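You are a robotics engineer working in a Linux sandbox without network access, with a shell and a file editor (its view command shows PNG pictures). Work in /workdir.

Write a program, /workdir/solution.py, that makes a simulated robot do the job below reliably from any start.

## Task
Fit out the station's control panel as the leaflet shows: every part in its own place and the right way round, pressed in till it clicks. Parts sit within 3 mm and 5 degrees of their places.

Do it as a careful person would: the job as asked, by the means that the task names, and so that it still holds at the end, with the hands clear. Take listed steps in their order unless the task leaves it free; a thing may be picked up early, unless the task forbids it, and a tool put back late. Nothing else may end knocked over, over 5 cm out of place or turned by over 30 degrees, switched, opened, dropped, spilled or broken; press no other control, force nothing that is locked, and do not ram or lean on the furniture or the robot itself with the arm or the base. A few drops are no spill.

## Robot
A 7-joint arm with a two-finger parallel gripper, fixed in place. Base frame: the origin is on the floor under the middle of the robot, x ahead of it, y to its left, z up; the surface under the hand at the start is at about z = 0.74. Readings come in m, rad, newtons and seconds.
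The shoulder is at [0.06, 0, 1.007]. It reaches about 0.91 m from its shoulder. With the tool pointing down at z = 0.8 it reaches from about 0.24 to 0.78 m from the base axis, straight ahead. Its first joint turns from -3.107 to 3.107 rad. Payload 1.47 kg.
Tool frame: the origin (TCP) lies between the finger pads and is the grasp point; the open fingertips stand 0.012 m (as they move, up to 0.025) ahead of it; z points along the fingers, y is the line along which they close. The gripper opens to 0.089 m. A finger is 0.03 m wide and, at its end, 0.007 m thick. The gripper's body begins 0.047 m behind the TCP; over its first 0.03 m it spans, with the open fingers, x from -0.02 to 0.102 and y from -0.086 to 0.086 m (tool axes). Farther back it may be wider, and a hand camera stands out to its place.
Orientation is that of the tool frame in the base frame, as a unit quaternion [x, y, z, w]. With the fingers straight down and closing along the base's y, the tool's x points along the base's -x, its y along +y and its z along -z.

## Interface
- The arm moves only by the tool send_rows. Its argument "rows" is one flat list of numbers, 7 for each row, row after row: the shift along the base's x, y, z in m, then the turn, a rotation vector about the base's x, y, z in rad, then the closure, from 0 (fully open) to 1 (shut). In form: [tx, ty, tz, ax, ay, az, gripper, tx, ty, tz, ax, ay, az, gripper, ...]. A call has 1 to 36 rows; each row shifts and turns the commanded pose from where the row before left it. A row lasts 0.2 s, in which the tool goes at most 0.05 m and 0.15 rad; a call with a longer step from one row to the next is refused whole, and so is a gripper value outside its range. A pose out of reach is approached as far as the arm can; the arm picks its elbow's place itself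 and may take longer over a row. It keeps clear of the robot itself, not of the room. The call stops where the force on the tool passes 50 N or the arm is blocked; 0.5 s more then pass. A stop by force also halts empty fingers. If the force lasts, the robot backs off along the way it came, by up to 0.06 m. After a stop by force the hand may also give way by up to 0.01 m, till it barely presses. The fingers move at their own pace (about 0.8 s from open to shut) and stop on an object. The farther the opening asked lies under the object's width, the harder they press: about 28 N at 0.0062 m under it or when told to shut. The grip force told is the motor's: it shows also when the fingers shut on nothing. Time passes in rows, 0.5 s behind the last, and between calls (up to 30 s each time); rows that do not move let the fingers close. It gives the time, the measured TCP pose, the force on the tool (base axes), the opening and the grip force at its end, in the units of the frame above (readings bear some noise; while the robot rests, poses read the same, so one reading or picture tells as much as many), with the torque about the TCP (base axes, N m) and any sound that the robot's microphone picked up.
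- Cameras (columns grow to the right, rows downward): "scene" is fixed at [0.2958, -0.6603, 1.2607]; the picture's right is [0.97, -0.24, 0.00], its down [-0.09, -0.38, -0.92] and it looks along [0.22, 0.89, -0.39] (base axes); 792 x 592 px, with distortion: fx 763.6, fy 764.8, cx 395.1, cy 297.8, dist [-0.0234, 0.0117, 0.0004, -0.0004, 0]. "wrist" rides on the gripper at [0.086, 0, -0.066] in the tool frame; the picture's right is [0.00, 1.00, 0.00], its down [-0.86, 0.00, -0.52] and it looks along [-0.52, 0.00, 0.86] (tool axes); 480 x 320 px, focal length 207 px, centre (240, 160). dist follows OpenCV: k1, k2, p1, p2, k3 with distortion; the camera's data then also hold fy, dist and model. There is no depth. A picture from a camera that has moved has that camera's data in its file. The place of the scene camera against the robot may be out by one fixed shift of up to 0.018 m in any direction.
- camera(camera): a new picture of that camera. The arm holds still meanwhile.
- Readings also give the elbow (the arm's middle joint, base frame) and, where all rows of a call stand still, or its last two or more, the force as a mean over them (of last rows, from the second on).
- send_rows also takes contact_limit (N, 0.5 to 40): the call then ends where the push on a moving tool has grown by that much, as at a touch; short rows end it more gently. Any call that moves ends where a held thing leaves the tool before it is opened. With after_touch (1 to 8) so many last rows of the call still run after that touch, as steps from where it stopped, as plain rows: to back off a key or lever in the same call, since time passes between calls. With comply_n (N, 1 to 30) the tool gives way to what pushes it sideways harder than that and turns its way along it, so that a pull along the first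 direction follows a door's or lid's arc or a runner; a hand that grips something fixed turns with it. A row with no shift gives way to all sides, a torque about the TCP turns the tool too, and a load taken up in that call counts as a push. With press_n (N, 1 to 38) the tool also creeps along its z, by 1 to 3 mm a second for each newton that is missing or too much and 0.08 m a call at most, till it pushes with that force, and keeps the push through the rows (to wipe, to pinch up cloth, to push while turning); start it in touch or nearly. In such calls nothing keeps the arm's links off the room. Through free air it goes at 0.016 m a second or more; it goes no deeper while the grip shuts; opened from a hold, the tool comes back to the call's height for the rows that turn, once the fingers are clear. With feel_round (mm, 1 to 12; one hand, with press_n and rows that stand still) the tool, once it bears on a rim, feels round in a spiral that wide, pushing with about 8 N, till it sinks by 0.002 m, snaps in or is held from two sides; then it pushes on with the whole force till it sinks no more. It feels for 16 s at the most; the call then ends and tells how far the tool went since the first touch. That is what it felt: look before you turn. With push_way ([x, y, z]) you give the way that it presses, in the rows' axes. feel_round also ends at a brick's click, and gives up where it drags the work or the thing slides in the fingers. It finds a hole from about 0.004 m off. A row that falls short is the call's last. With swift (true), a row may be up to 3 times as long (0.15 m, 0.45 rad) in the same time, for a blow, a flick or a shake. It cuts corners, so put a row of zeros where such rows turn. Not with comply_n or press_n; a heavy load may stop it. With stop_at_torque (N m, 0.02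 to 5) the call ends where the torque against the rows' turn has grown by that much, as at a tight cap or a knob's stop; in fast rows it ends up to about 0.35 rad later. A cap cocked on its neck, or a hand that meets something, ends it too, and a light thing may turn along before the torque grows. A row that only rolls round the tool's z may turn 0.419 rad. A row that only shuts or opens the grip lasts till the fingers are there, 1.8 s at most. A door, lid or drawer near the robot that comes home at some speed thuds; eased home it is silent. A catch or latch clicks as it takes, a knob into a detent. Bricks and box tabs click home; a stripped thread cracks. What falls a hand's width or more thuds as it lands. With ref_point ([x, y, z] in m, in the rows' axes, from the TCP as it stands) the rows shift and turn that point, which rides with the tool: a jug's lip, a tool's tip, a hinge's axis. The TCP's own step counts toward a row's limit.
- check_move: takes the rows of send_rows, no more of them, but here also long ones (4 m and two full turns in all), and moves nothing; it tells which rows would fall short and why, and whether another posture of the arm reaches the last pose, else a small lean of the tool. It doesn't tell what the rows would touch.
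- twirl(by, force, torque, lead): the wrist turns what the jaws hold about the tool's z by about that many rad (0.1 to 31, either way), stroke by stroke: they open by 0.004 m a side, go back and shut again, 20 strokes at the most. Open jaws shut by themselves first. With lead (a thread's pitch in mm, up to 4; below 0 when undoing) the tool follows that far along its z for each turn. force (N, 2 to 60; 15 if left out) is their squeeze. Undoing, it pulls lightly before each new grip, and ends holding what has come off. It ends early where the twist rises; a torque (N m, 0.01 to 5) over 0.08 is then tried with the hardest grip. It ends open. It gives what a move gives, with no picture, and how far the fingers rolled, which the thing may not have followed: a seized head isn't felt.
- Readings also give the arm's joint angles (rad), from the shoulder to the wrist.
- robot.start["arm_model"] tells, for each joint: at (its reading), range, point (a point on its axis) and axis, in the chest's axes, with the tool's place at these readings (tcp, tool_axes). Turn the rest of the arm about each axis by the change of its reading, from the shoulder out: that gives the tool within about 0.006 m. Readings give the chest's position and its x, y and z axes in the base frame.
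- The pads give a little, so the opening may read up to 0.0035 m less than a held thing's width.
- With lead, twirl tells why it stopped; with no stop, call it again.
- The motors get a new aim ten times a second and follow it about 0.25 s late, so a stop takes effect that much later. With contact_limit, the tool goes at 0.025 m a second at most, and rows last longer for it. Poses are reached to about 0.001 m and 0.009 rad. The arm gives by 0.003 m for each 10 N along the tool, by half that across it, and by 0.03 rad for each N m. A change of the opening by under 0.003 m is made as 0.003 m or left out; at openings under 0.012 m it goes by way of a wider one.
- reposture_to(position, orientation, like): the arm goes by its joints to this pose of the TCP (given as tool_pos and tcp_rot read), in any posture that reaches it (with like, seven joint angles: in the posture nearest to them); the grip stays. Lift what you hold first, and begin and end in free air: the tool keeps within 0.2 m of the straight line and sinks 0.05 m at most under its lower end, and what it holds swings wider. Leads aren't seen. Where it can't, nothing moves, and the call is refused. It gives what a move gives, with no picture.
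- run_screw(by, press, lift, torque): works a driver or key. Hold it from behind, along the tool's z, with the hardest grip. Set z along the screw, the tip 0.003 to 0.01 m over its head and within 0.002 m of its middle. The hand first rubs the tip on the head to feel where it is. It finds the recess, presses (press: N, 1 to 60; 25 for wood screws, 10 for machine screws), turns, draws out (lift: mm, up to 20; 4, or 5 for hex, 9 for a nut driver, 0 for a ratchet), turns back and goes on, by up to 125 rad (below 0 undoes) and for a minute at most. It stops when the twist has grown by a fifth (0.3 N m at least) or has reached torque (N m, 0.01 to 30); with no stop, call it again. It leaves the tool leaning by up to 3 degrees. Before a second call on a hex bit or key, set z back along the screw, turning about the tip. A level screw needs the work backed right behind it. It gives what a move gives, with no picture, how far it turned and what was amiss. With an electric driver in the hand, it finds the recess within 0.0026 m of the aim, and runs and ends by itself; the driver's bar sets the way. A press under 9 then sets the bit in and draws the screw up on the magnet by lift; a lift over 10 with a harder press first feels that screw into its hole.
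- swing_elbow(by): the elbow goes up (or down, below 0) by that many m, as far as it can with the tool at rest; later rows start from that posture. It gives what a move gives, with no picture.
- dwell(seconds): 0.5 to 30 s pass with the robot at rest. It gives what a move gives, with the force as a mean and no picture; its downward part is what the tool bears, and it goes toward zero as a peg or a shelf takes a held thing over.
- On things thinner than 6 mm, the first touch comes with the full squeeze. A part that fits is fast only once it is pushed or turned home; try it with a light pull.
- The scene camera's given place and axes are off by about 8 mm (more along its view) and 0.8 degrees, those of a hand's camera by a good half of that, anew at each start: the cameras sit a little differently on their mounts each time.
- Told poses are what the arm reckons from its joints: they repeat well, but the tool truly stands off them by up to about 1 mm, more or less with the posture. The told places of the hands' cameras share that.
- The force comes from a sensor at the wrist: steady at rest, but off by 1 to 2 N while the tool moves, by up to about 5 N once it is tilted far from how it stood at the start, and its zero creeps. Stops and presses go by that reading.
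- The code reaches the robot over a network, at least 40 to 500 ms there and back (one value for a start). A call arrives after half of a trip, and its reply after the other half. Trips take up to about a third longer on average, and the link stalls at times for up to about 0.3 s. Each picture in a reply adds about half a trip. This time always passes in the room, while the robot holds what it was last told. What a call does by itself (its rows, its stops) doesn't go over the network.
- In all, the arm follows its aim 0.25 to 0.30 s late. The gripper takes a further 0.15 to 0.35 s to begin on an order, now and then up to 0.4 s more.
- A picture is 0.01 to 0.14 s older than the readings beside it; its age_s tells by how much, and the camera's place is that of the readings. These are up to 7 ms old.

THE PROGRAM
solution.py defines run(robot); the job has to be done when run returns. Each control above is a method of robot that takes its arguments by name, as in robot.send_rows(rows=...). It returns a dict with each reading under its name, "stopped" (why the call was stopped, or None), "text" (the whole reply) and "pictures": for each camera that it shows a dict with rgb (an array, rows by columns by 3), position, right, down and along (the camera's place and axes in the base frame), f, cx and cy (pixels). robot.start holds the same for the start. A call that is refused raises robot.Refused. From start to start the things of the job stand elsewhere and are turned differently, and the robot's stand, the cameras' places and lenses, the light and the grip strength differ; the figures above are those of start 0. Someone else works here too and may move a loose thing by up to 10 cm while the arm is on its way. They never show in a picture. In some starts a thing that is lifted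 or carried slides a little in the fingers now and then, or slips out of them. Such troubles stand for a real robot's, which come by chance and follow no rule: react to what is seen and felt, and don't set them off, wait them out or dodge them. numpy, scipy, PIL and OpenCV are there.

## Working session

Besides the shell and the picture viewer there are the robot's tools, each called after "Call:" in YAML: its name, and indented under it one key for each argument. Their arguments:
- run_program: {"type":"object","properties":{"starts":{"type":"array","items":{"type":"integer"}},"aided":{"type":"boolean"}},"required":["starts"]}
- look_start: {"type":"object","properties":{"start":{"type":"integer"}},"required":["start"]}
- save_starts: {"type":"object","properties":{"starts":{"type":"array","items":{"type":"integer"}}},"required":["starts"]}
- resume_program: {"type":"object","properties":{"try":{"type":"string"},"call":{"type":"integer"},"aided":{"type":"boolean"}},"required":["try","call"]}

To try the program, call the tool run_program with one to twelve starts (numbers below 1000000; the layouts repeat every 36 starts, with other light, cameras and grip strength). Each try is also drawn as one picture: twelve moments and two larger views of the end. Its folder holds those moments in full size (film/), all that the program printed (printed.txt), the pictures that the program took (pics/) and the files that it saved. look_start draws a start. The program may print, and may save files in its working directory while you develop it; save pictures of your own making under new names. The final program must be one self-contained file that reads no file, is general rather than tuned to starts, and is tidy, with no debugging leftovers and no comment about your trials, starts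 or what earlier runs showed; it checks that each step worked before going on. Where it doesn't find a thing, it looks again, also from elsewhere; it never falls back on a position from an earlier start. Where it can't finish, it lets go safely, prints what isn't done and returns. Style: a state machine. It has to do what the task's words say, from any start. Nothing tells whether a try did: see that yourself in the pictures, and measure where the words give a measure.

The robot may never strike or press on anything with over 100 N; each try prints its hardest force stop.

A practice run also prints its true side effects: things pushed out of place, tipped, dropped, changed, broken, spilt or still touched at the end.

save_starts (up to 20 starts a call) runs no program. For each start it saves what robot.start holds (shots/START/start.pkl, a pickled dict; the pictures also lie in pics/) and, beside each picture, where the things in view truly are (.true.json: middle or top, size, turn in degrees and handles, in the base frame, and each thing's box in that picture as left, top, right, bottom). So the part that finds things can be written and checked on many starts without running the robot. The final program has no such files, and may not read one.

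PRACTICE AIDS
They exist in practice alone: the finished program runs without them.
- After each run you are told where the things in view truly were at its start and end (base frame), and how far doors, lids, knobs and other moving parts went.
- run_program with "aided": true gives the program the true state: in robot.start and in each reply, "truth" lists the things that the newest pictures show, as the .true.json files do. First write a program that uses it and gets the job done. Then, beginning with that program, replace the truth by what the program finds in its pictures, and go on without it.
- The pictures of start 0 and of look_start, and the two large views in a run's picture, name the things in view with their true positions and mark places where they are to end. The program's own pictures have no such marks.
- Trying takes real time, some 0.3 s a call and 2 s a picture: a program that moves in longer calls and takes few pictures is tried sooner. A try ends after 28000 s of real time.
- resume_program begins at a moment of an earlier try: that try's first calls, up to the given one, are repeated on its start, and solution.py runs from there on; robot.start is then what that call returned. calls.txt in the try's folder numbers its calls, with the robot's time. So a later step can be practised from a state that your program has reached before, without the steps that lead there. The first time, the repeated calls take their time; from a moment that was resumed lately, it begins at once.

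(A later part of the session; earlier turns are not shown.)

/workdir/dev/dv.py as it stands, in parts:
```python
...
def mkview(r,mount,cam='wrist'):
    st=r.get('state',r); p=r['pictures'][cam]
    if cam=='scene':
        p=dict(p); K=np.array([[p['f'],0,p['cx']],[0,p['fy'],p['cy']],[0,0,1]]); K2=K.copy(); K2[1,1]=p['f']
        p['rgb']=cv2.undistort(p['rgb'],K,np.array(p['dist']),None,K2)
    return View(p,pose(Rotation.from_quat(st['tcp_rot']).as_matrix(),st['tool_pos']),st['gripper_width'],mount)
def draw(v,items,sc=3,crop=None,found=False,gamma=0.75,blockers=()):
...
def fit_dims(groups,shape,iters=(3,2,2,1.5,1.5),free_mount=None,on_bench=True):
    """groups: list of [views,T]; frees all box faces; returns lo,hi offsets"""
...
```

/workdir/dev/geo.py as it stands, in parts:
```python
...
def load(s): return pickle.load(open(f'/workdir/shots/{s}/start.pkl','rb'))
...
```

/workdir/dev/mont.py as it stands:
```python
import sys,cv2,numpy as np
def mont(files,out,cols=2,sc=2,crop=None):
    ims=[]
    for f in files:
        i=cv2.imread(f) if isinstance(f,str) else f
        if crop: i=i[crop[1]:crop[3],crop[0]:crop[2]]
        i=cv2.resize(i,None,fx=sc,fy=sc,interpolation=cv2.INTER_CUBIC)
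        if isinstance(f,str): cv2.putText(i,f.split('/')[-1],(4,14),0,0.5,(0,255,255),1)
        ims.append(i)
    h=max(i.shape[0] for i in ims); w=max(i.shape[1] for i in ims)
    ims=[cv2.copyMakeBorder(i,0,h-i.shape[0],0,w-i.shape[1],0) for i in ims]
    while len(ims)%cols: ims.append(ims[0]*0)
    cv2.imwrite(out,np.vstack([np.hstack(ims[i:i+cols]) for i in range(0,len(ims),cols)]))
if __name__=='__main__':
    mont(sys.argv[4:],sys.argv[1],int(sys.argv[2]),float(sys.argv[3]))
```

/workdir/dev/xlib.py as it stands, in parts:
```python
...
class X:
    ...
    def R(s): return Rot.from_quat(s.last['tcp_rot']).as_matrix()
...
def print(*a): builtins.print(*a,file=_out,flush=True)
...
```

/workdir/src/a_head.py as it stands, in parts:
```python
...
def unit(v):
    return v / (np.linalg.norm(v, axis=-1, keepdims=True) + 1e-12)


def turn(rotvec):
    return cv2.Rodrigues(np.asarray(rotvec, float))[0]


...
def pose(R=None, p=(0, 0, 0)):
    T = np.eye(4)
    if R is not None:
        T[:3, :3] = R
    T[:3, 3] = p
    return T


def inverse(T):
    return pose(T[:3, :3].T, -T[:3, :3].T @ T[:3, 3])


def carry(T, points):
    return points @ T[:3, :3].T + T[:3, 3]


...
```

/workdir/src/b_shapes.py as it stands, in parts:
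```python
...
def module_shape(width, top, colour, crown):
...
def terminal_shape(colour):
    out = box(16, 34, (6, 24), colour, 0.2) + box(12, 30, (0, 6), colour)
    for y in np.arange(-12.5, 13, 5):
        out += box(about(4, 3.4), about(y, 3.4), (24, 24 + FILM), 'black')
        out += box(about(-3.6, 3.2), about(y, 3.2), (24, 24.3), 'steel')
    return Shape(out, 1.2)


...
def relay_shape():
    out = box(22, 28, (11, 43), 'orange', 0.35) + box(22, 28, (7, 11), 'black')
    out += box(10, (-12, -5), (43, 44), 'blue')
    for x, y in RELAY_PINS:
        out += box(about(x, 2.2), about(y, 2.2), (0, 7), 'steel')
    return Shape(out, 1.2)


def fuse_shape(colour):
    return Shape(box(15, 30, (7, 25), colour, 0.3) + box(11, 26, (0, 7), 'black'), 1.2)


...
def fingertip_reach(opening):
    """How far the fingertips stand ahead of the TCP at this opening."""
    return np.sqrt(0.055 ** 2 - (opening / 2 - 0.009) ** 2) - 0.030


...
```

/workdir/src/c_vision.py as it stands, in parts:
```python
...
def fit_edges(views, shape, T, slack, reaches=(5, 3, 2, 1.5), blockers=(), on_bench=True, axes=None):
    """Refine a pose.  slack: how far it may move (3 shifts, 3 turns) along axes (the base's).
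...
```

View /workdir/v/a.png

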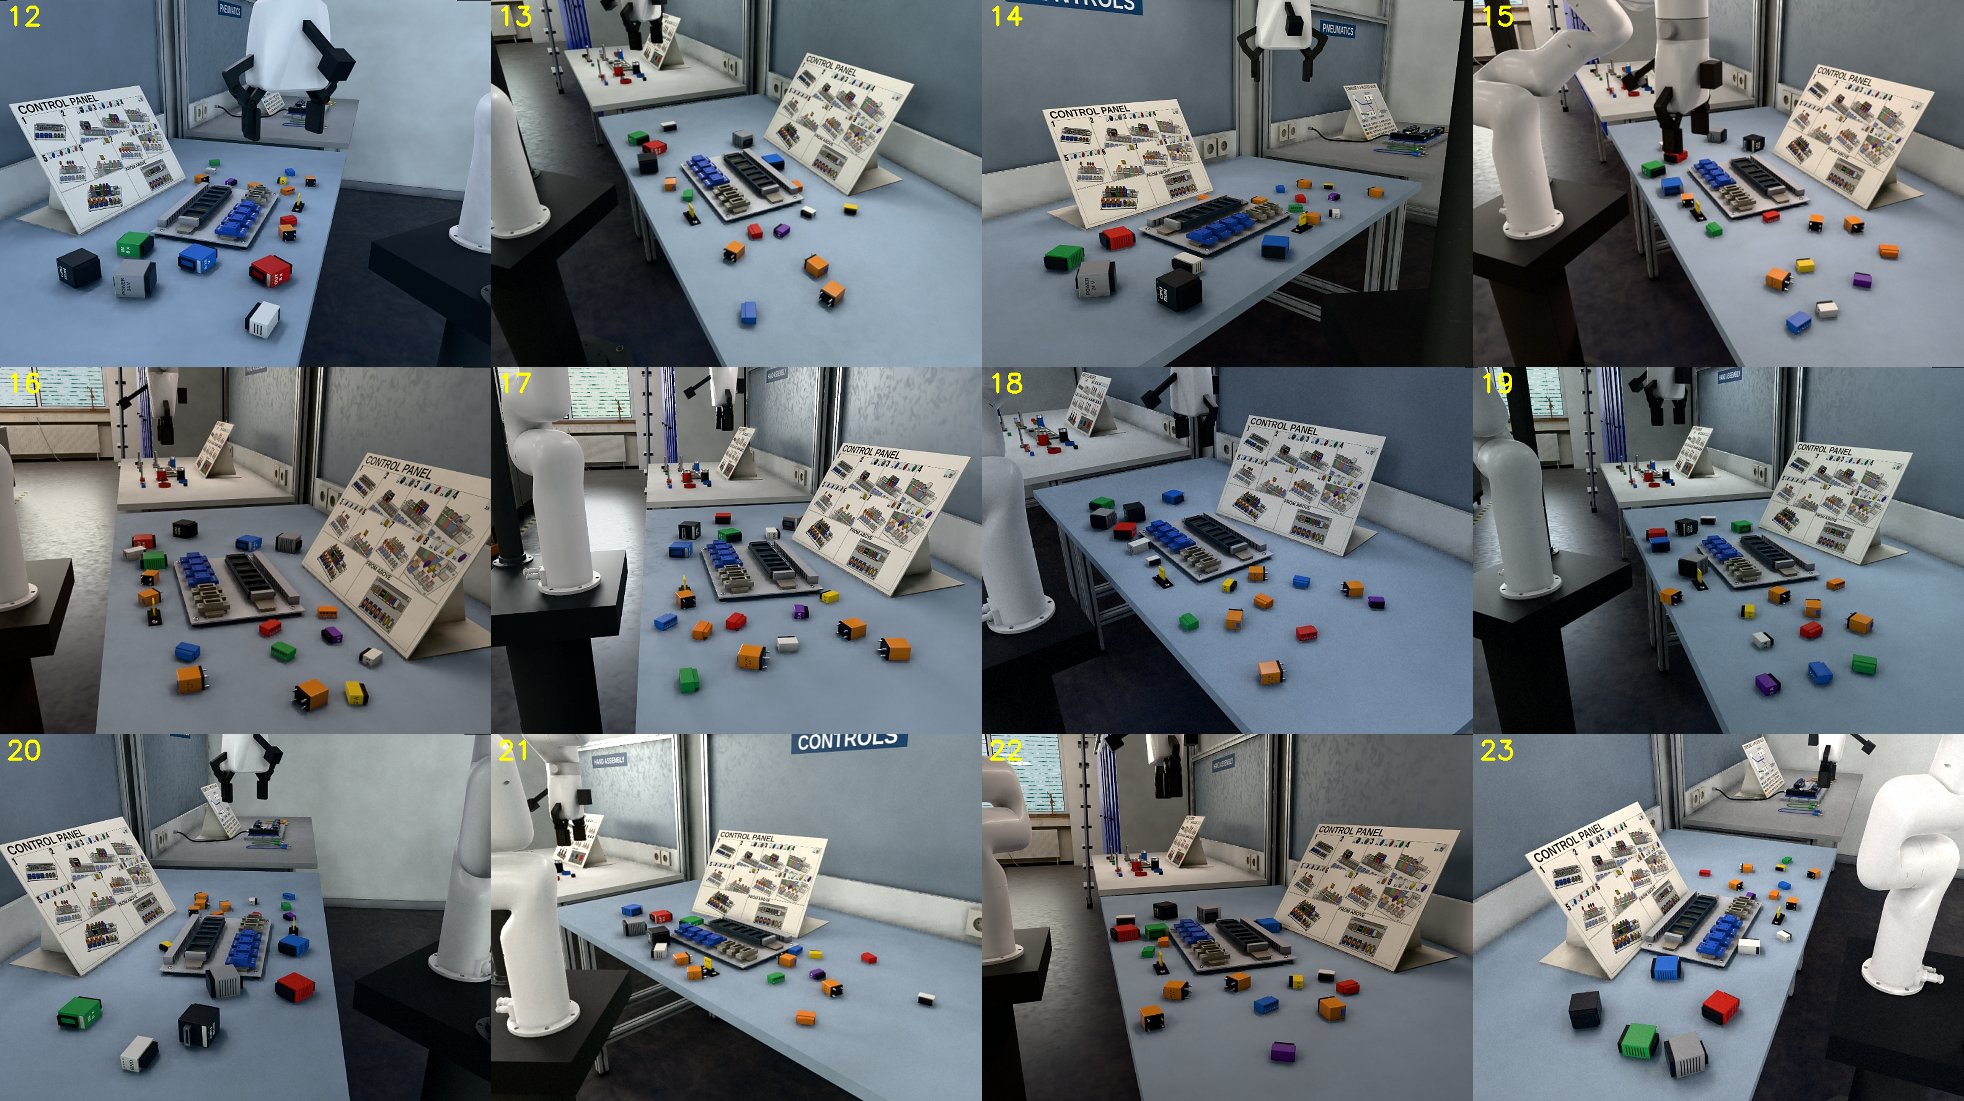

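View /workdir/v/b.png

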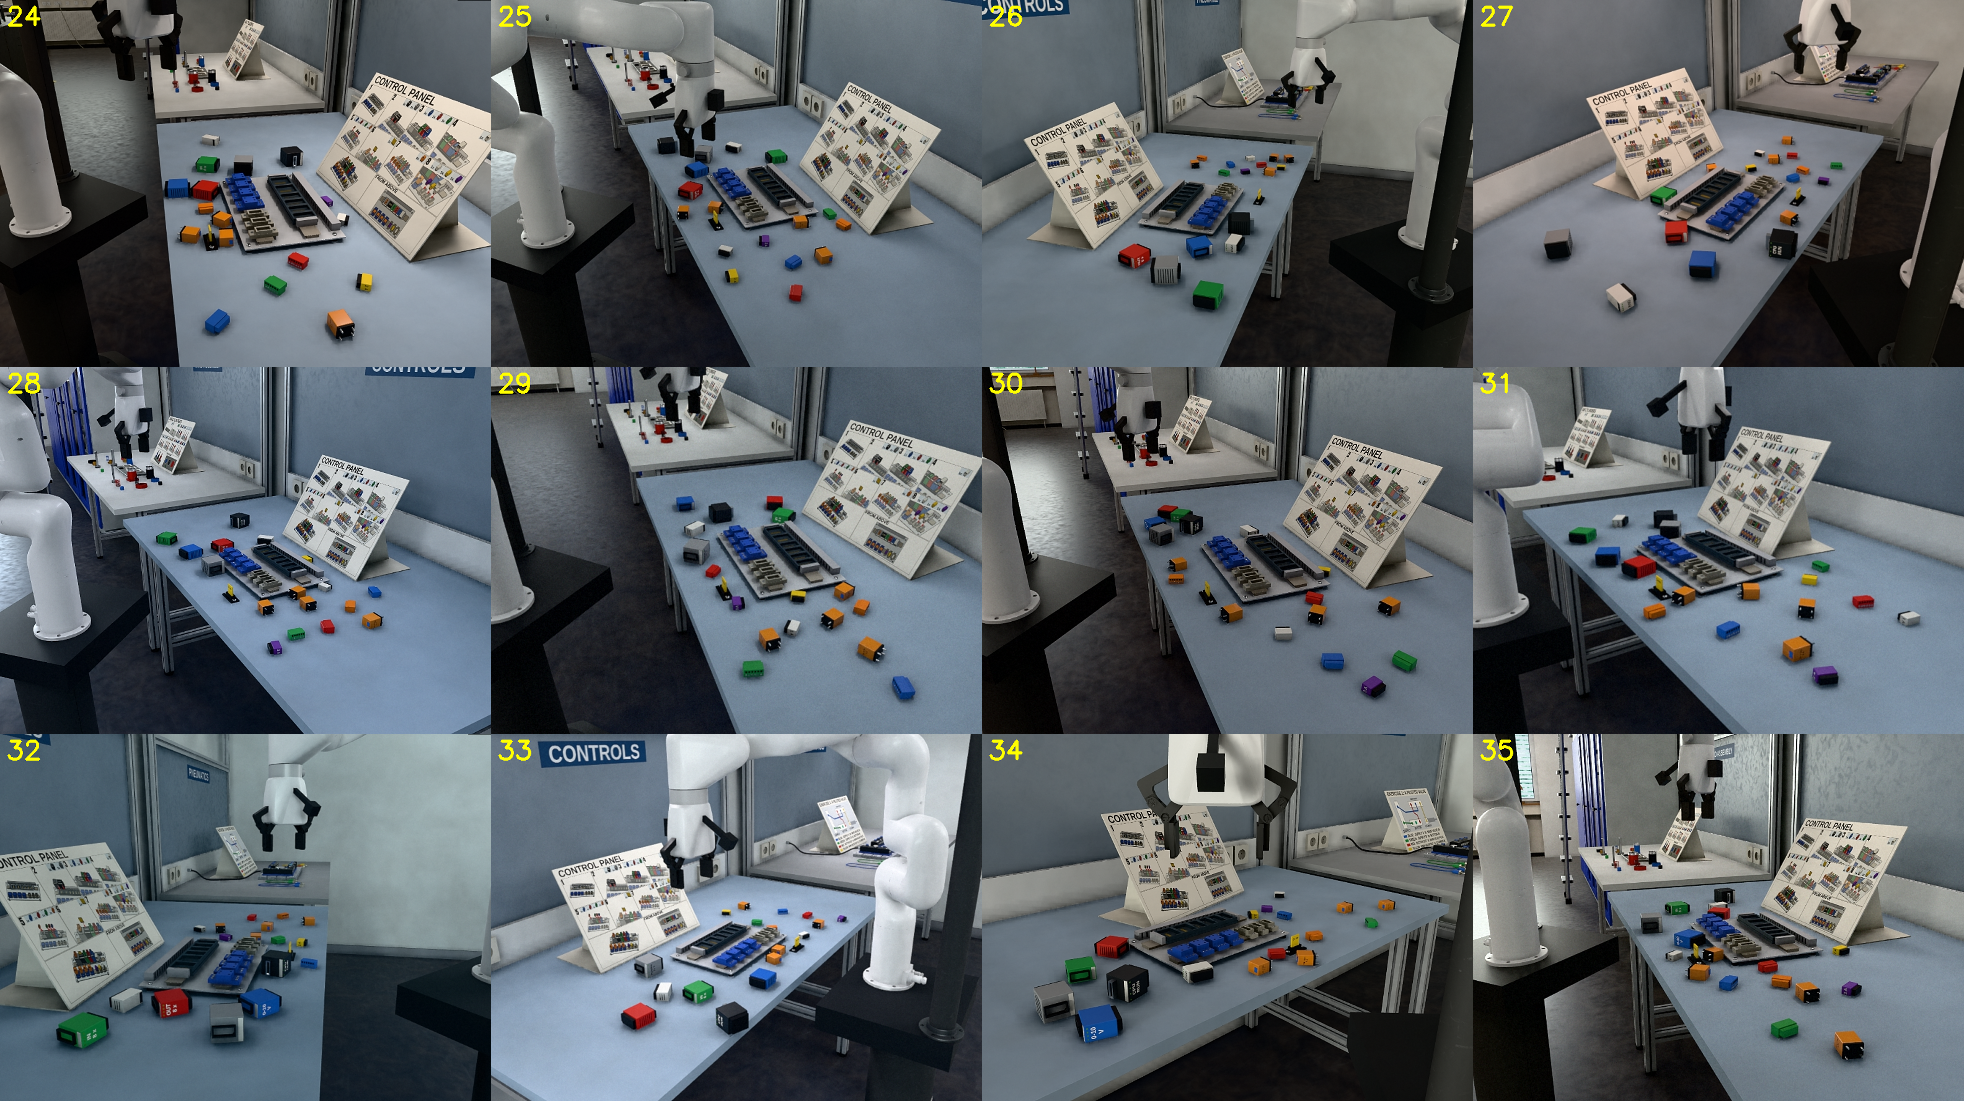

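```bash
cd /workdir; cat > dev/t2.py <<'E'
from dv import *
L=pickle.load(open('runs/007_start0/log.pkl','rb'))
S=pickle.load(open('shots/0/start.pkl','rb'))
truth=json.load(open('shots/0/pics/000_scene.true.json'))['things']
shapes={'power module':lambda:module_shape(42,56,'grey','socket'),'processor module':lambda:module_shape(42,56,'coal','slot'),'output module':lambda:module_shape(28,56,'red','socket'),'end module':lambda:module_shape(24,36,'white',None),
 'red terminal block':lambda:terminal_shape('red'),'plug-in relay':lambda:relay_shape(),'purple fuse carrier':lambda:fuse_shape('purple')}
mw=pose(turn(np.radians([-0.25,-0.71,-0.08])),np.array([-1.4,-0.6,-7.0])*MM)
ms=np.eye(4)
ims=[]; res={}
for name,mk in shapes.items():
    sh=mk(); D={t[1]:r for t,r in L if t[0]==name}
    va=mkview(D['above'],mw); vh=mkview(D['hand'],mw)
    c=va.tool[:3,3].copy(); c[2]=0.74+sh.size[0]/2
    best=None
    for sx in (1,-1):
        for sz in (1,-1):
            x=UP*sx; z=va.tool[:3,0]*sz; z[2]=0; z=unit(z); R=np.array([x,np.cross(z,x),z]).T
            T=pose(R,c-R@sh.middle)
            T,s=fit_edges([va],sh,T,[.005,.005,.001,.002,.002,.05],(6,4,3,2,1.5))
            if best is None or s>best[0]: best=(s,T,sx,sz)
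    s,T,sx,sz=best; print(name,s,sx,sz,carry(T,sh.middle)-c)
    G=va.tool.copy(); G[2,3]=0.74+sh.size[0]-0.009+fingertip_reach(sh.size[1])
    H=inverse(G)@T
    Th,s=fit_edges([vh],sh,vh.tool@H,[.003]*3+[.05]*3,(6,4,3,2,1.5),on_bench=False); print('  hand',s)
    H=inverse(vh.tool)@Th
    VS=[mkview(D[k],ms,'scene') for k in range(5)]
    res[name]=(H,VS,va,T,vh,Th)
    ims+=[draw(va,[(sh,T)],4,400),draw(vh,[(sh,Th)],2,400)]+[draw(v,[(sh,v.tool@H)],1,400) for v in VS[:3]]
pickle.dump({k:(v[0],v[3],v[5]) for k,v in res.items()},open('dev/inhand.pkl','wb'))
mont(ims,'v/a.png',5,0.7)
E
rm -f v/a.png; python dev/t2.py
```

```text
power module 0.7445955502206776 1 -1 [-0.0003 -0.001  -0.0014]
  hand 0.8082525159744608
processor module 0.7664505756812054 1 -1 [-0.0004 -0.0003 -0.0015]
  hand 0.7784975496296284
output module 0.8529861999632417 1 1 [ 0.0004 -0.0008 -0.0012]
  hand 0.7451306527220599
end module 0.7720345258041762 1 -1 [ 0.0009 -0.0017 -0.0012]
  hand 0.8633616161503717
red terminal block 0.9065386946780291 1 1 [ 0.001  -0.0001 -0.0016]
  hand 0.9145470337648473
plug-in relay 0.9023222248613197 1 1 [-0.0002  0.0018 -0.0025]
  hand 0.8670504413217801
purple fuse carrier 0.9097765442924601 -1 1 [ 0.0004  0.001  -0.0014]
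  hand 0.8861282974211963
```

View /workdir/v/a.png

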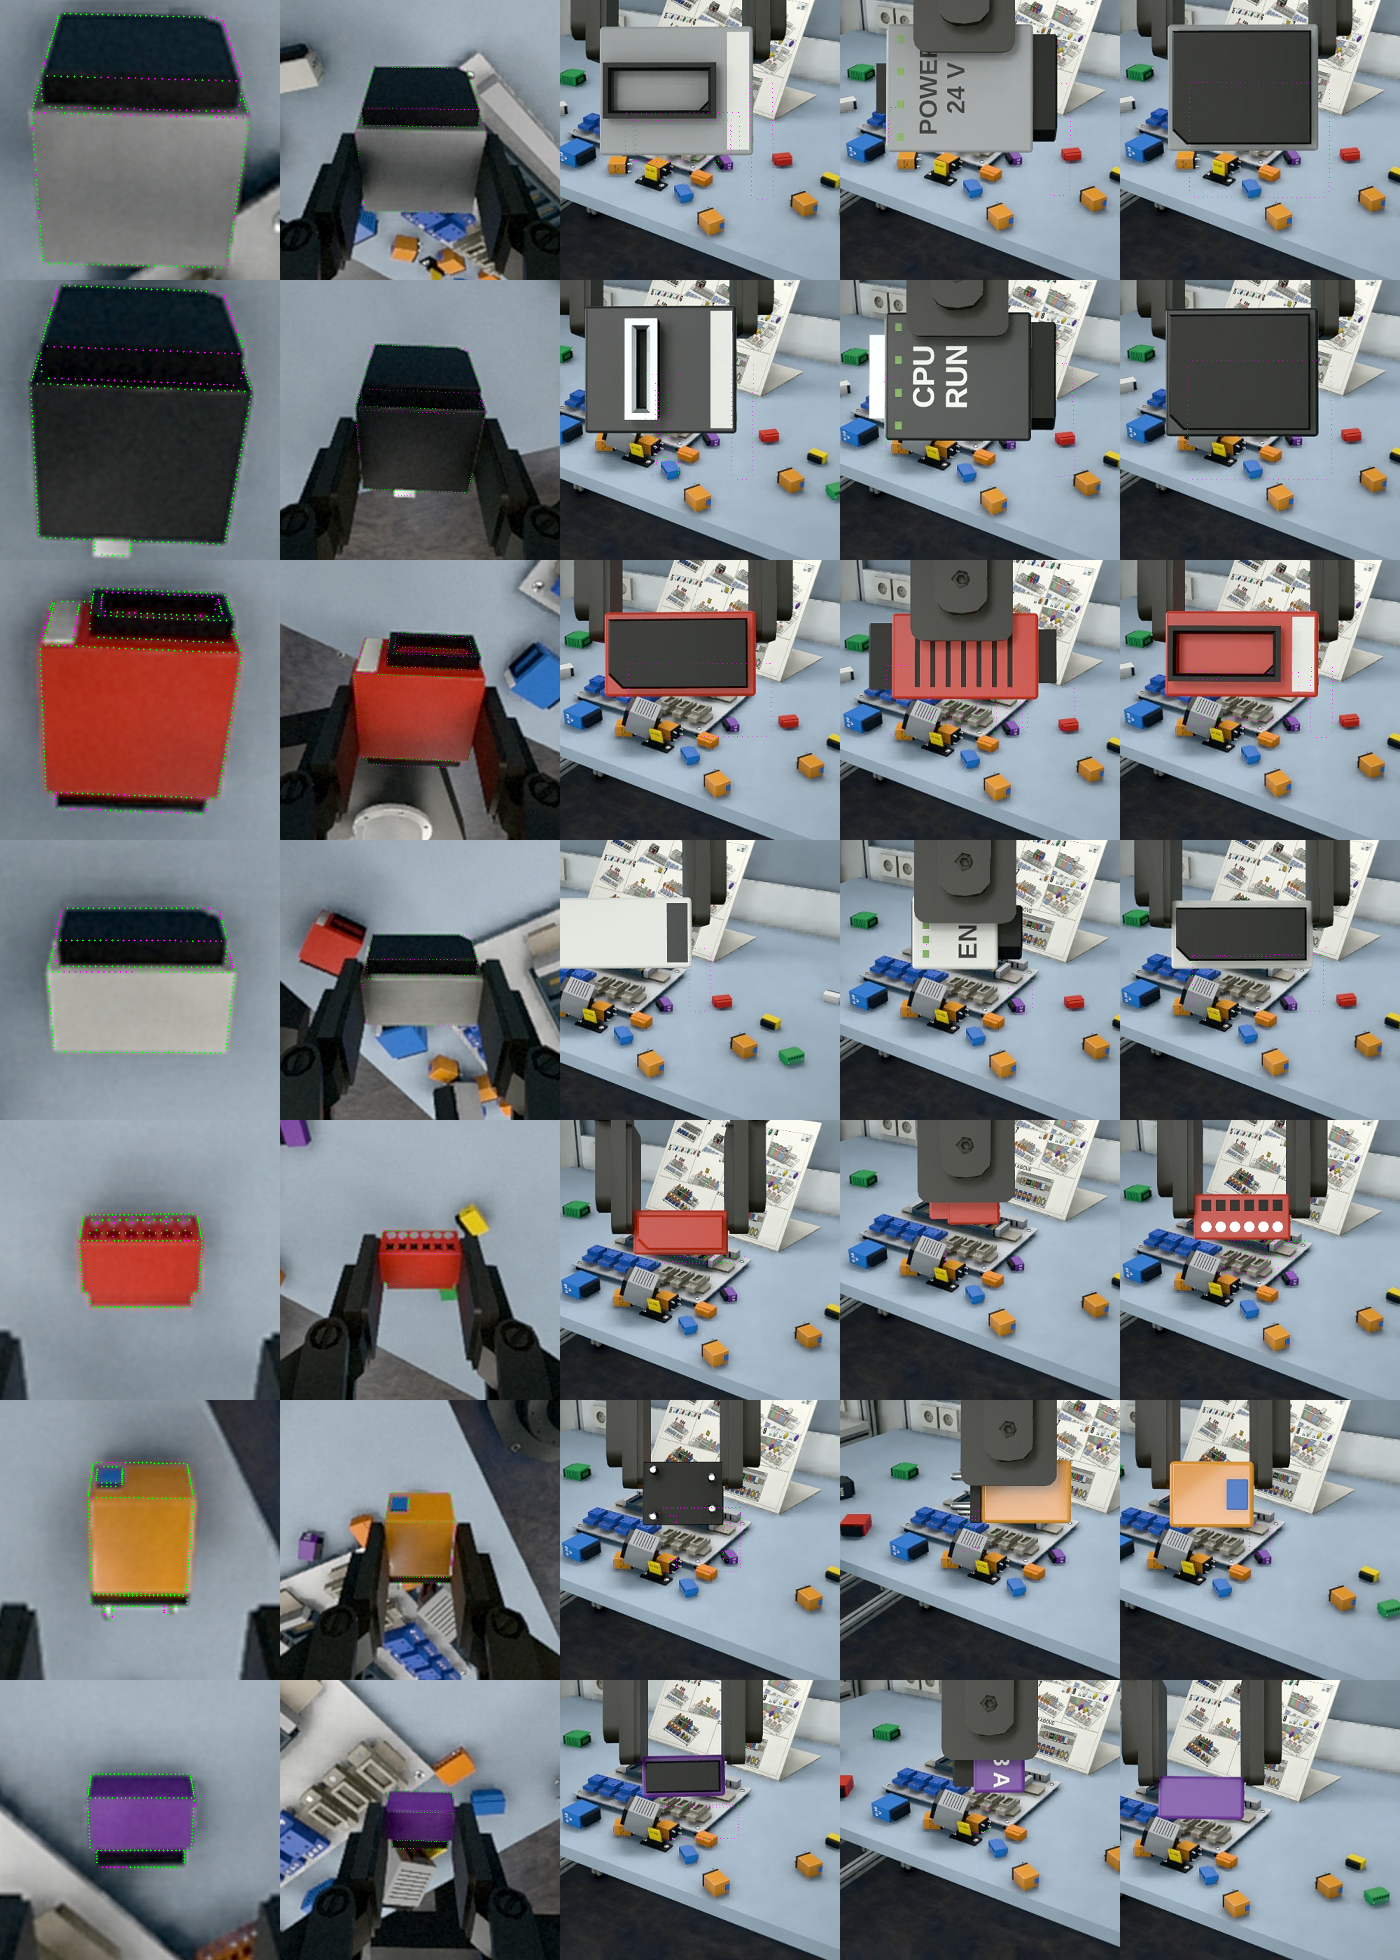

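```bash
cd /workdir; cat >> dev/t2.py <<'E'
# scene mount
name='output module'; sh=shapes[name](); H,VS=res[name][:2]
best=None
for dx in np.arange(-0.016,0.0161,0.002):
    for dy in np.arange(-0.024,0.0241,0.002):
        ms[:]=pose(None,[dx,dy,0]); v=VS[2]
        T,s=fit_edges([v],sh,v.tool@H,[.002,.002,.002,.01,.01,.01],(6,3),on_bench=False)
        if best is None or s>best[0]: best=(s,dx,dy,T)
print(best[:3]); ms[:]=pose(None,[best[1],best[2],0]); v=VS[2]
T,s=fit_edges([v],sh,best[3],[.02,.02,.02,.02,.02,.02],(8,6,4,3,2),on_bench=False); print(s)
cam=(v.tool@H)@inverse(T)@v.camera; ms[:]=inverse(v.told)@cam; print(ms)
ims=[]
for name,mk in shapes.items():
    sh=mk(); H,VS,va,T,vh,Th=res[name]; G=[]
    for v in VS:
        T2,s=fit_edges([v],sh,v.tool@H,[.005]*3+[.03]*3,(14,10,8,6,4,3),on_bench=False); G.append([[v],T2]); print('   ',round(s,2),end='')
    print(); print(name); fit_dims(G,sh,(6,5,4,3,3,2,2),on_bench=False)
    ims+=[draw(g[0][0],[(sh,g[1])],2,560) for g in G]
mont(ims,'v/a.png',5,0.65)
E
rm -f v/a.png; python dev/t2.py
```

```text
power module 0.7445955502206776 1 -1 [-0.0003 -0.001  -0.0014]
  hand 0.8082525159744608
processor module 0.7664505756812054 1 -1 [-0.0004 -0.0003 -0.0015]
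  hand 0.7784975496296284
output module 0.8529861999632417 1 1 [ 0.0004 -0.0008 -0.0012]
  hand 0.7451306527220599
end module 0.7720345258041762 1 -1 [ 0.0009 -0.0017 -0.0012]
  hand 0.8633616161503717
red terminal block 0.9065386946780291 1 1 [ 0.001  -0.0001 -0.0016]
  hand 0.9145470337648473
plug-in relay 0.9023222248613197 1 1 [-0.0002  0.0018 -0.0025]
  hand 0.8670504413217801
purple fuse carrier 0.9097765442924601 -1 1 [ 0.0004  0.001  -0.0014]
  hand 0.8861282974211963
(0.790349082450019, np.float64(0.005999999999999998), np.float64(0.014000000000000033))
0.8022917363612605
[[ 0.9991 -0.0035  0.042  -0.0014]
 [ 0.0038  1.     -0.0071  0.016 ]
 [-0.042   0.0072  0.9991 -0.    ]
 [ 0.      0.      0.      1.    ]]
    0.82    0.89    0.95    0.95    0.6
power module
0 grey  -21.00?   21.00? |  -25.00?   25.00? |    8.00?   56.00?
1 black  -18.33    18.24  |  -22.32    22.29  |   -0.75     7.21 
2 white  -19.39?   19.09  |  -23.93   -16.75  |   55.91?   55.97?
3 vent  -17.04    17.00? |   24.99?   25.05  |   15.22    16.89 
4 vent  -17.04    17.00? |   24.99?   25.05? |   20.27    21.93 
5 vent  -17.07    17.00? |   24.99?   25.05? |   25.33    26.98 
6 vent  -17.03    17.00? |   24.99?   25.05? |   30.38    32.02 
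7 vent  -17.01    17.00? |   25.00?   25.06? |   35.43    37.06 
8 vent  -16.97    17.00? |   25.01?   25.07? |   40.47    42.10 
9 vent  -16.95    17.00? |   25.03?   25.09? |   45.50    47.15 
10 black   -8.76    -6.12  |  -12.99    22.97  |   56.44?   61.70 
11 black   -6.40?    6.40? |  -12.96   -10.41  |   56.00?   61.56 
12 black    6.38     9.02  |  -12.95    22.91  |   56.45?   61.46 
13 black   -6.40?    6.40? |   20.23    22.92  |   55.72?   61.58 
    0.8    0.85    0.75    0.94    0.75
processor module
0 coal  -21.00?   21.00? |  -25.00?   25.00? |    8.00?   56.00?
1 black  -18.16    18.59  |  -21.08    22.44  |   -1.31     8.00?
2 white  -19.58    19.35  |  -24.00?  -17.00? |   55.99?   56.05?
3 vent  -17.21    17.50  |   25.14?   25.20  |   15.01    16.73 
4 vent  -17.23    17.00? |   25.03?   25.09  |   20.12    21.83 
5 vent  -17.23    17.00? |   24.99?   25.05  |   25.25    26.94 
6 vent  -17.24    17.00? |   24.96?   25.02  |   30.36    32.05 
7 vent  -17.22    17.00? |   24.95?   25.01  |   35.47    37.14 
8 vent  -17.20    17.00? |   24.96?   25.02? |   40.56    42.23 
9 vent  -17.17    17.00? |   24.97?   25.03? |   45.64    47.30 
10 steel  -15.66   -12.72  |   -0.30    10.00  |   57.24    66.24 
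11 steel  -11.91?   12.41? |   -0.18     3.12  |   56.00?   66.23 
12 steel   12.84    15.73  |   -0.26    10.00  |   56.65    66.27 
13 steel  -12.17?   12.27? |    6.33     9.92  |   56.00?   66.07 
    0.81    0.94    0.8    0.8    0.77
output module
0 red  -14.00?   14.00? |  -25.00?   25.00? |    8.00?   56.00?
1 black  -10.90    11.40  |  -21.94    22.55  |   -0.82     8.00?
2 white  -12.14    12.32  |  -24.04   -16.83  |   55.95?   56.01?
3 vent  -10.02    10.00? |   25.04?   25.10  |   15.06    16.70 
4 vent  -10.02    10.00? |   25.01?   25.07? |   20.15    21.78 
5 vent  -10.03    10.00? |   24.99?   25.05? |   25.24    26.85 
6 vent  -10.04    10.00? |   24.98?   25.04? |   30.31    31.92 
7 vent  -10.04    10.00? |   24.98?   25.04? |   35.38    36.99 
8 vent  -10.06    10.00? |   24.99?   25.05? |   40.43    42.05 
9 vent  -10.06    10.00? |   25.01?   25.07? |   45.50    47.13 
10 black   -8.82    -6.23  |  -12.96    22.80  |   56.80?   61.75 
11 black   -6.40?    5.76? |  -13.00   -10.50  |   56.00?   61.75 
12 black    6.25     8.96  |  -12.95    22.83  |   56.00?   61.77 
13 black   -6.40?    6.46  |   20.16    22.86  |   55.61?   61.70 
    0.9    0.88    0.71    0.76    0.87
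end module
0 white  -12.05?   12.00? |  -25.00?   25.00? |    7.80?   36.00?
1 black   -9.50     8.58  |  -22.10    22.06  |   -0.74     7.36 
2 black  -10.45    10.45  |  -24.14   -16.86  |   36.00?   36.06?
3 vent   -7.99?    8.00? |   25.00?   25.06? |   15.26    16.92 
4 vent   -7.50?    8.00? |   25.00?   25.06? |   20.43    22.09 
5 vent   -7.54?    8.00? |   25.04?   25.10? |   25.61    27.28 
    0.0    1.0    0.65    0.86    0.97
red terminal block
0 red   -8.00?    8.00? |  -17.00?   17.00? |    6.00?   24.00?
1 red   -6.00     6.00? |  -14.99    14.99  |   -0.01     6.00?
2 black    1.96     5.92  |  -14.14   -10.72  |   23.99?   24.05?
3 steel   -5.35    -1.74  |  -14.29   -10.60  |   24.04    24.27?
4 black    1.96     5.92  |   -9.19    -5.78  |   24.00?   24.06?
5 steel   -5.34    -1.75  |   -9.27    -5.59  |   24.00?   24.30?
6 black    1.97     5.92  |   -4.16    -0.76  |   24.00?   24.06?
7 steel   -5.33    -1.74  |   -4.30    -0.64  |   24.00?   24.30?
8 black    1.98     5.90  |    0.81     4.21  |   24.00?   24.06?
9 steel   -5.37    -1.73  |    0.63     4.33  |   24.00?   24.31?
10 black    1.98     5.90  |    5.75     9.12  |   24.00?   24.06?
11 steel   -5.35    -1.72  |    5.64     9.28  |   24.00?   24.30?
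12 black    1.96     5.90  |   10.75    14.13  |   23.99?   24.05?
13 steel   -5.33    -1.72  |   10.58    14.22  |   24.02    24.28?
    0.59    0.85    1.0    0.78    0.81
plug-in relay
0 orange  -11.00?   11.00? |  -14.03    13.66? |   11.52    43.00?
1 black  -10.66    10.64  |  -13.43    13.50  |    7.14    11.04 
2 blue   -4.75     5.07  |  -11.95    -5.06  |   43.20?   43.79 
3 steel   -8.70    -6.83  |  -10.27    -8.25  |   -0.19     7.15 
4 steel    6.98     7.90  |  -10.37    -8.26? |   -0.44     6.46?
5 steel   -5.29    -4.34  |    8.58    10.00  |    0.00     6.92 
6 steel    4.41     5.57  |    8.67    10.21  |    0.22     7.18?
    0.79    0.68    0.0    0.91    0.72
purple fuse carrier
0 purple   -7.50?    7.44? |  -15.00?   15.00? |    7.23    25.00?
1 black   -5.28     5.34  |  -12.84    12.84  |   -0.43     7.20 
```

View /workdir/v/a.png

```text
read_image /workdir/v/a.png failed: ret.returncode=1, ret.stderr=b'convert: the picture is 5150x5390 pixels; each side may be at most 4096\n'
```

```bash
cd /workdir; sed -i 's/^from dv import \*$/from dv import *\nimport dv\n_b=dv.box\ndv.box=lambda x,y,z,c,bevel=0:_b(x,y,z,c)/' dev/t2.py; sed -i "s/mont(ims,'v\/a.png',5,0.65)/mont([i[:560,:560] for i in ims],'v\/a.png',7,0.5)/" dev/t2.py; rm -f v/a.png; python dev/t2.py | grep -v vent | tail -62
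```

```text
 [ 0.      0.      0.      1.    ]]
    0.53    0.21    0.62    0.64    0.74
power module
0 grey  -20.77    21.16  |  -23.17    26.06  |    8.11    55.23 
1 black  -17.67    18.45  |  -20.31    23.75  |    0.06     8.33 
2 white  -20.73    20.49  |  -23.60   -17.99? |   56.10?   56.16 
10 black   -8.76    -6.15  |  -15.21?   20.55? |   58.12?   62.23 
11 black   -6.40?    5.22? |  -13.91?  -10.35? |   56.00?   62.52 
12 black    6.26     8.90  |  -13.55?   22.49? |   56.00?   61.62 
13 black   -6.40?    6.40? |   20.51?   23.72  |   56.00?   59.69 
    0.57    0.75    0.66    0.86    0.7
processor module
0 coal  -20.59    20.61  |  -24.88    23.87  |    7.54    54.61 
1 black  -19.53    17.88  |  -23.33    22.17  |   -0.60     7.40 
2 white  -18.94    18.93  |  -23.56   -16.50  |   54.99?   55.05 
10 steel  -15.37   -12.33  |    0.01    10.01  |   56.63    65.56 
11 steel  -12.21    11.77  |    0.27     3.30  |   60.21    65.54 
12 steel   12.68    15.34  |    0.32    10.06  |   56.77    65.42 
13 steel  -11.94    11.76  |    6.65    10.05  |   62.62?   65.08 
    0.53    0.85    0.81    0.87    0.83
output module
0 red  -14.03    13.98  |  -25.28    24.97  |    7.67    55.72 
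1 black  -10.93    11.16  |  -22.10    22.10  |   -0.69     7.39 
2 white  -12.18    12.24  |  -23.84   -16.65  |   55.94?   56.00?
10 black   -8.76    -6.14  |  -12.98    22.94  |   55.91    61.89 
11 black   -6.40?    6.40? |  -12.96   -10.45  |   56.00?   61.66 
12 black    6.38     9.03  |  -12.95    22.96  |   55.93    61.72 
13 black   -6.36     6.40  |   20.35    23.01  |   55.89    61.74 
    0.66    0.33    0.64    0.52    0.84
end module
0 white  -11.70    12.14  |  -24.41    25.23  |    8.11    35.59 
1 black   -9.41     8.68  |  -22.87    23.03  |    0.27     8.15 
2 black  -10.23    10.52  |  -23.81   -18.17? |   35.88?   35.94 
    0.58    0.43    0.35    0.52    0.67
red terminal block
0 red   -7.83     7.37  |  -16.73    16.55  |    6.85    24.15 
1 red   -5.77     7.69  |  -14.60    14.63  |    0.99     4.19 
2 black    2.30?    5.70? |  -14.20?  -10.80? |   24.00?   24.06?
3 steel   -5.45    -2.00? |  -13.52   -11.71  |   24.76    24.55 
4 black    2.30?    5.70? |   -9.20?   -5.80? |   24.00?   24.06?
5 steel   -5.45    -2.00? |   -8.58    -6.84  |   24.33?   24.25?
6 black    2.30?    5.70? |   -4.20?   -0.80? |   24.00?   24.06?
7 steel   -5.44    -2.00? |   -3.62    -1.89  |   24.13?   24.16?
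8 black    2.30?    5.70? |    0.80?    4.20? |   24.00?   24.06?
9 steel   -5.44    -2.00? |    1.32     4.10? |   24.23?   24.28?
10 black    2.30?    5.70? |    5.80?    9.20? |   24.00?   24.06?
11 steel   -5.44    -2.00? |    6.34     9.10? |   24.10?   24.23?
12 black    2.30?    5.70? |   10.80?   14.20? |   24.00?   24.06?
13 steel   -5.44    -2.00? |   11.34    14.10? |   24.19?   24.32?
    0.43    0.34    0.42    0.37    0.4
plug-in relay
0 orange  -10.92    10.45  |  -13.23    13.51  |   11.14    42.96 
1 black  -10.94    10.15  |  -13.28    13.62  |    6.88    11.15 
2 blue   -4.74     4.48  |  -11.65    -5.18  |   43.51    44.52 
3 steel   -8.56    -5.85  |  -10.25   -10.62  |    0.42     5.85?
4 steel    6.63     8.31  |   -9.71    -6.67  |    0.31     6.41 
5 steel   -5.36    -3.82  |    7.97    11.14  |    0.58     5.79 
6 steel    4.36     5.81  |    9.11     9.04  |    0.48     6.98?
    0.48    0.63    0.61    0.6    0.82
purple fuse carrier
0 purple   -7.43     7.13  |  -14.80    14.81  |    7.13    24.65 
1 black   -5.44     5.73  |  -13.56    13.54  |    0.07     7.14 
```

View /workdir/v/a.png

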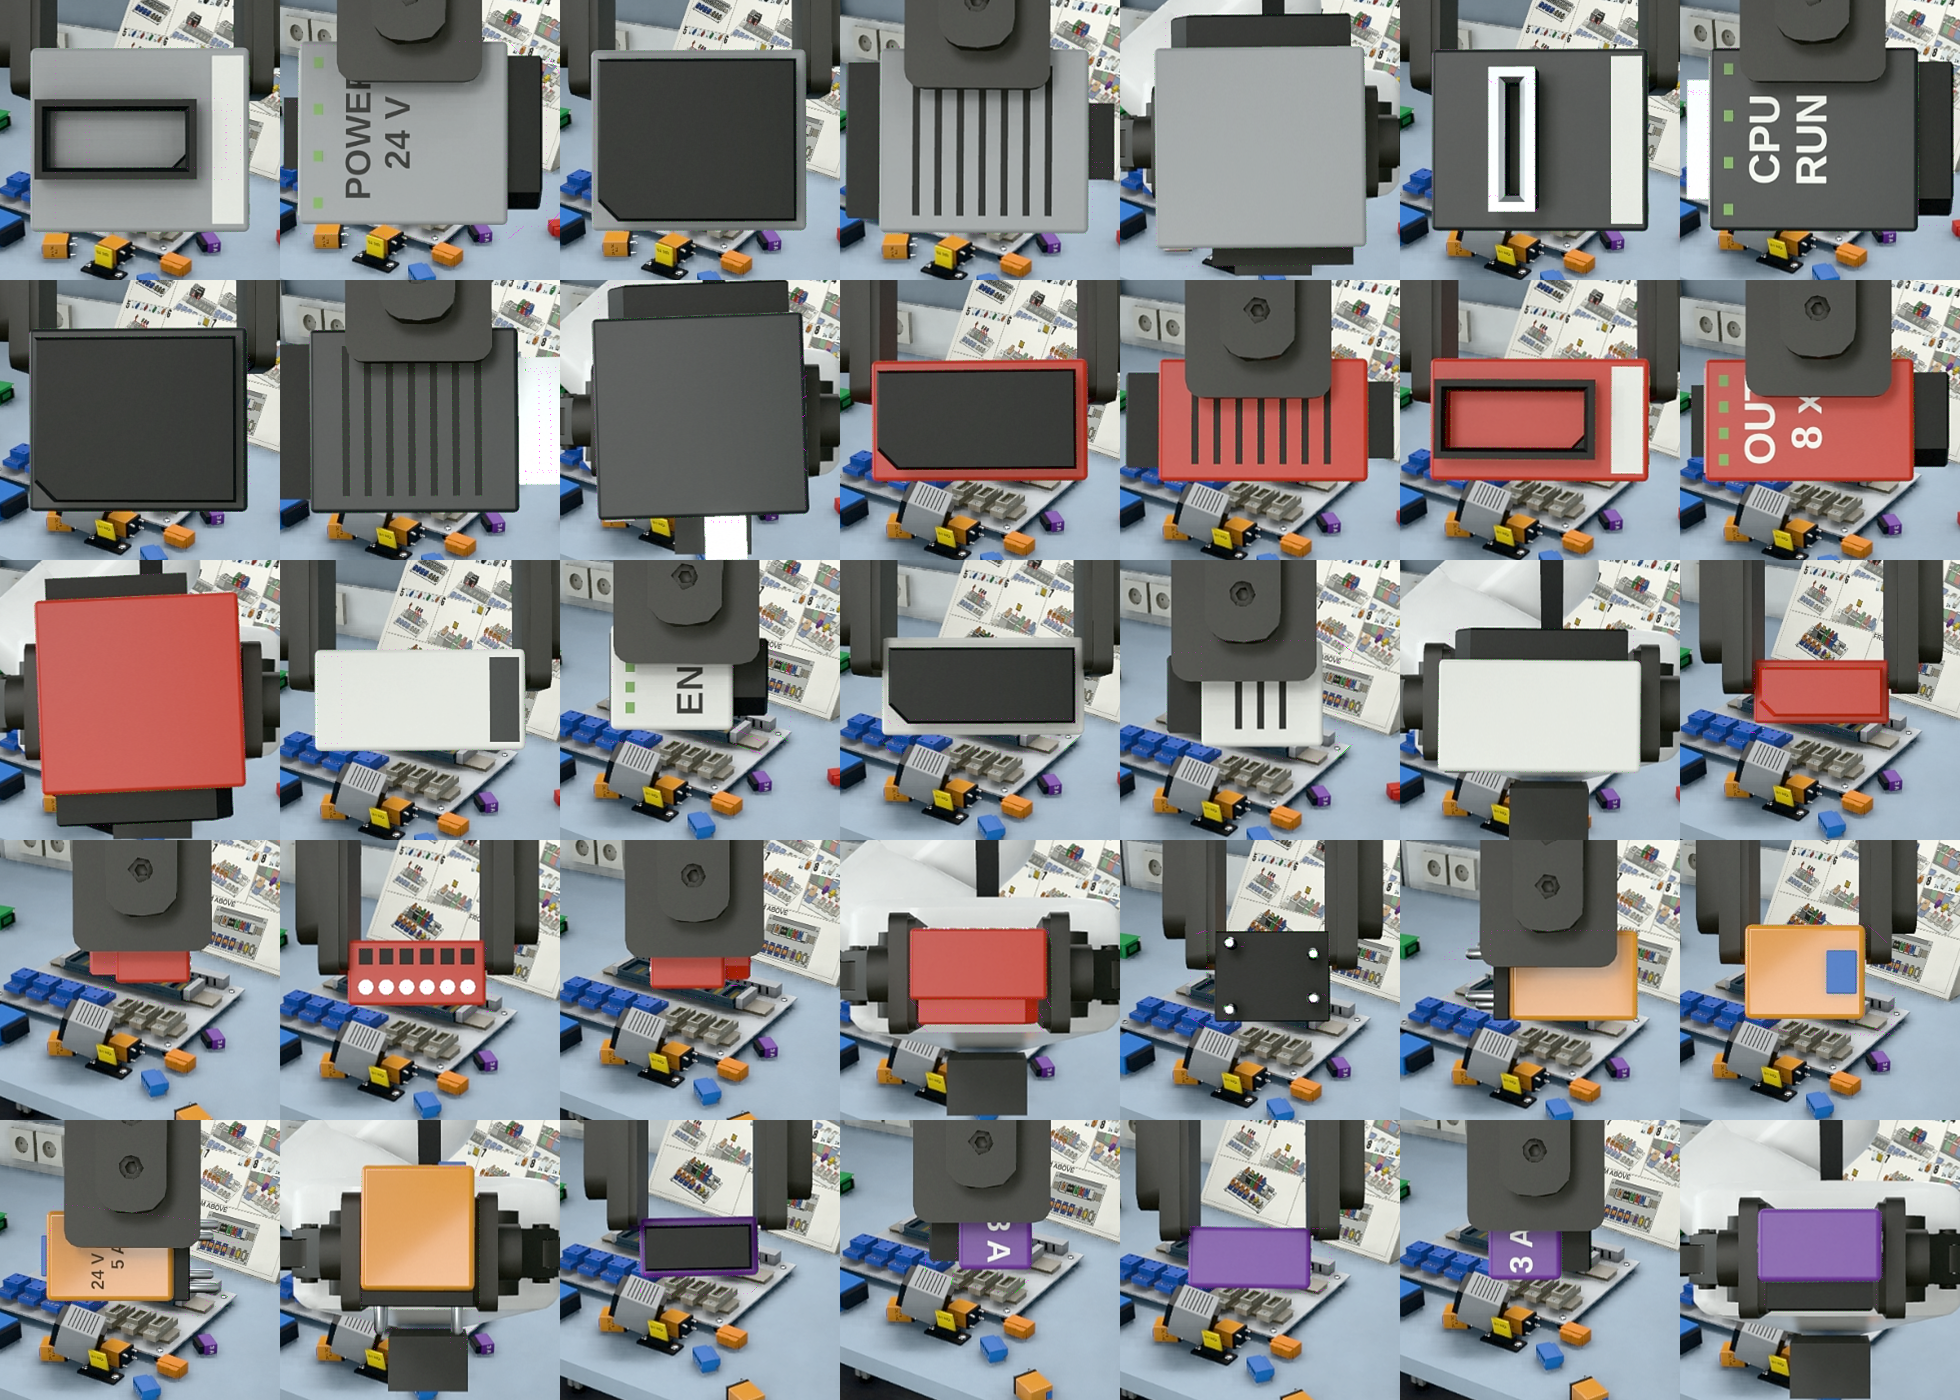

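```bash
cd /workdir; rm -f v/a.png; python - <<'E'
import sys; sys.path.insert(0,'dev')
from mont import mont
import pickle,cv2,numpy as np
def im(s):
    d=pickle.load(open(f'shots/{s}/start.pkl','rb')); i=np.ascontiguousarray(d['pictures']['wrist']['rgb'][...,::-1]); cv2.putText(i,str(s),(10,40),0,1.2,(0,255,255),2); return i
mont([im(s) for s in range(36)],'v/a.png',6,0.68)
d=pickle.load(open('shots/0/start.pkl','rb')); print(d.keys()); print(d['arm_model']); print(d['text'])
for s in range(0,36,3):
    d=pickle.load(open(f'shots/{s}/start.pkl','rb')); print(s,d['tool_pos'],d['tcp_rot'],d['joint angles'],d['chest position'],d['pictures']['wrist']['f'])
E
sed -n 1,12p runs/008_start0/calls.txt
```

```text
dict_keys(['stopped', 'text', 'clock', 'tool_pos', 'tcp_rot', 'wrist_force', 'wrist_torque', 'gripper_width', 'grasp_force', 'joint angles', 'elbow', 'chest position', 'chest axes', 'pictures', 'arm_model'])
{'at': [0.99972, -0.52622, -0.39863, 2.10801, -0.19687, 1.52594, -2.48203], 'range': [[-3.05433, 3.05433], [-2.02458, 2.05949], [-3.05433, 3.05433], [-0.05236, 3.15905], [-3.05433, 3.05433], [-1.65806, 3.10669], [-3.05433, 3.05433]], 'point': [[0.06, 0.0, 0.0], [0.06, 0.0, 0.0], [-0.0196, -0.1238, 0.2534], [0.0202, -0.0996, 0.2777], [0.3026, 0.1001, 0.3382], [0.3026, 0.1001, 0.3382], [0.3627, 0.1466, 0.2412]], 'axis': [[0.0, 0.0, 1.0], [-0.8413, 0.5406, 0.0], [-0.2715, -0.4225, 0.8647], [-0.5939, 0.7806, 0.195], [0.7896, 0.612, -0.0448], [-0.6126, 0.7904, -0.0004], [0.0002, -0.0004, -1.0]], 'slides': [False, False, False, False, False, False, False], 'tcp': [0.3627, 0.1466, 0.0914], 'tool_axes': [[-1.0, 0.0002, -0.0002], [0.0002, 1.0, -0.0004], [0.0002, -0.0004, -1.0]]}
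clock: 0.0
tool_pos: [0.3627, 0.1465, 1.0985]
tcp_rot: [0.0, 1.0, 0.0, 0.0]
wrist_force: [0.0, 0.0, 0.0]
wrist_torque: [0.0, 0.0, 0.0]
gripper_width: 0.0888
grasp_force: 0.1
joint angles: [1.0, -0.525, -0.398, 2.108, -0.197, 1.525, -2.482]
elbow: [0.0199, -0.1, 1.2852]
chest position: [-0.0002, 0.0002, 1.007]
chest axes: [[1.0, -0.0002, 0.0], [0.0002, 1.0, 0.0], [0.0, 0.0, 1.0]]
0 [0.3627, 0.1465, 1.0985] [0.0, 1.0, 0.0, 0.0] [1.0, -0.525, -0.398, 2.108, -0.197, 1.525, -2.482] [-0.0002, 0.0002, 1.007] 207.1
3 [0.3699, 0.1685, 1.0854] [0.0, 1.0, 0.0, 0.0] [1.098, -0.485, -0.457, 2.107, -0.208, 1.48, -2.433] [0.0001, 0.0001, 1.007] 207.1
6 [0.4689, 0.0565, 0.9897] [0.0, 1.0, 0.0, 0.0] [1.545, -0.66, -1.148, 2.154, -0.613, 1.344, -2.492] [-0.0, -0.0, 1.0072] 207.1
9 [0.0345, 0.5199, 1.0426] [0.0, 1.0, 0.0, 0.0] [1.614, 0.143, 0.005, 1.651, -0.002, 1.349, -1.52] [0.0001, 0.0001, 1.0069] 207.1
12 [0.0509, 0.5264, 1.031] [0.0, 1.0, 0.0, 0.0] [1.585, 0.164, 0.003, 1.658, 0.0, 1.321, -1.553] [-0.0002, -0.0, 1.007] 207.1
15 [0.4628, -0.0137, 1.0016] [0.0, 1.0, 0.001, 0.0] [1.45, 1.1, -2.047, 2.108, 0.923, 1.691, 2.325] [0.0003, 0.0003, 1.007] 207.1
18 [0.4628, -0.0103, 1.0363] [0.0, 1.0, 0.0, 0.0] [1.442, 1.061, -2.098, 2.026, 0.874, 1.751, 2.351] [0.0001, -0.0001, 1.0073] 207.1
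21 [0.0022, 0.3644, 1.0322] [0.002, 1.0, 0.0, 0.0] [1.731, -0.374, -0.003, 2.224, -0.002, 1.29, -1.408] [-0.0001, -0.0001, 1.0071] 207.1
24 [0.3547, 0.0797, 1.0926] [0.0, 1.0, 0.0, 0.0] [1.189, -0.766, -0.588, 2.183, -0.394, 1.627, -2.424] [-0.0001, -0.0, 1.007] 207.1
27 [0.3863, 0.124, 1.0987] [0.003, 1.0, 0.0, 0.002] [1.293, -0.597, -0.656, 2.065, -0.353, 1.569, -2.41] [-0.0001, 0.0, 1.007] 207.1
30 [0.1644, 0.3633, 1.0032] [-0.002, 1.0, -0.002, 0.003] [1.234, -0.33, 0.052, 2.269, 0.012, 1.204, -1.866] [0.0001, 0.0001, 1.007] 207.1
33 [0.3855, 0.3697, 1.0527] [0.0, 1.0, 0.0, 0.0] [0.836, 0.044, 0.014, 1.744, 0.0, 1.354, -2.292] [0.0002, -0.0, 1.0071] 207.1
1 6.3 s reposture_to
2 6.4 s camera
3 8.7 s reposture_to
4 8.8 s camera
5 11.0 s reposture_to
6 11.2 s camera
7 13.3 s reposture_to
8 13.4 s camera
9 16.2 s reposture_to
10 16.3 s camera
11 17.9 s reposture_to
12 18.0 s camera
```

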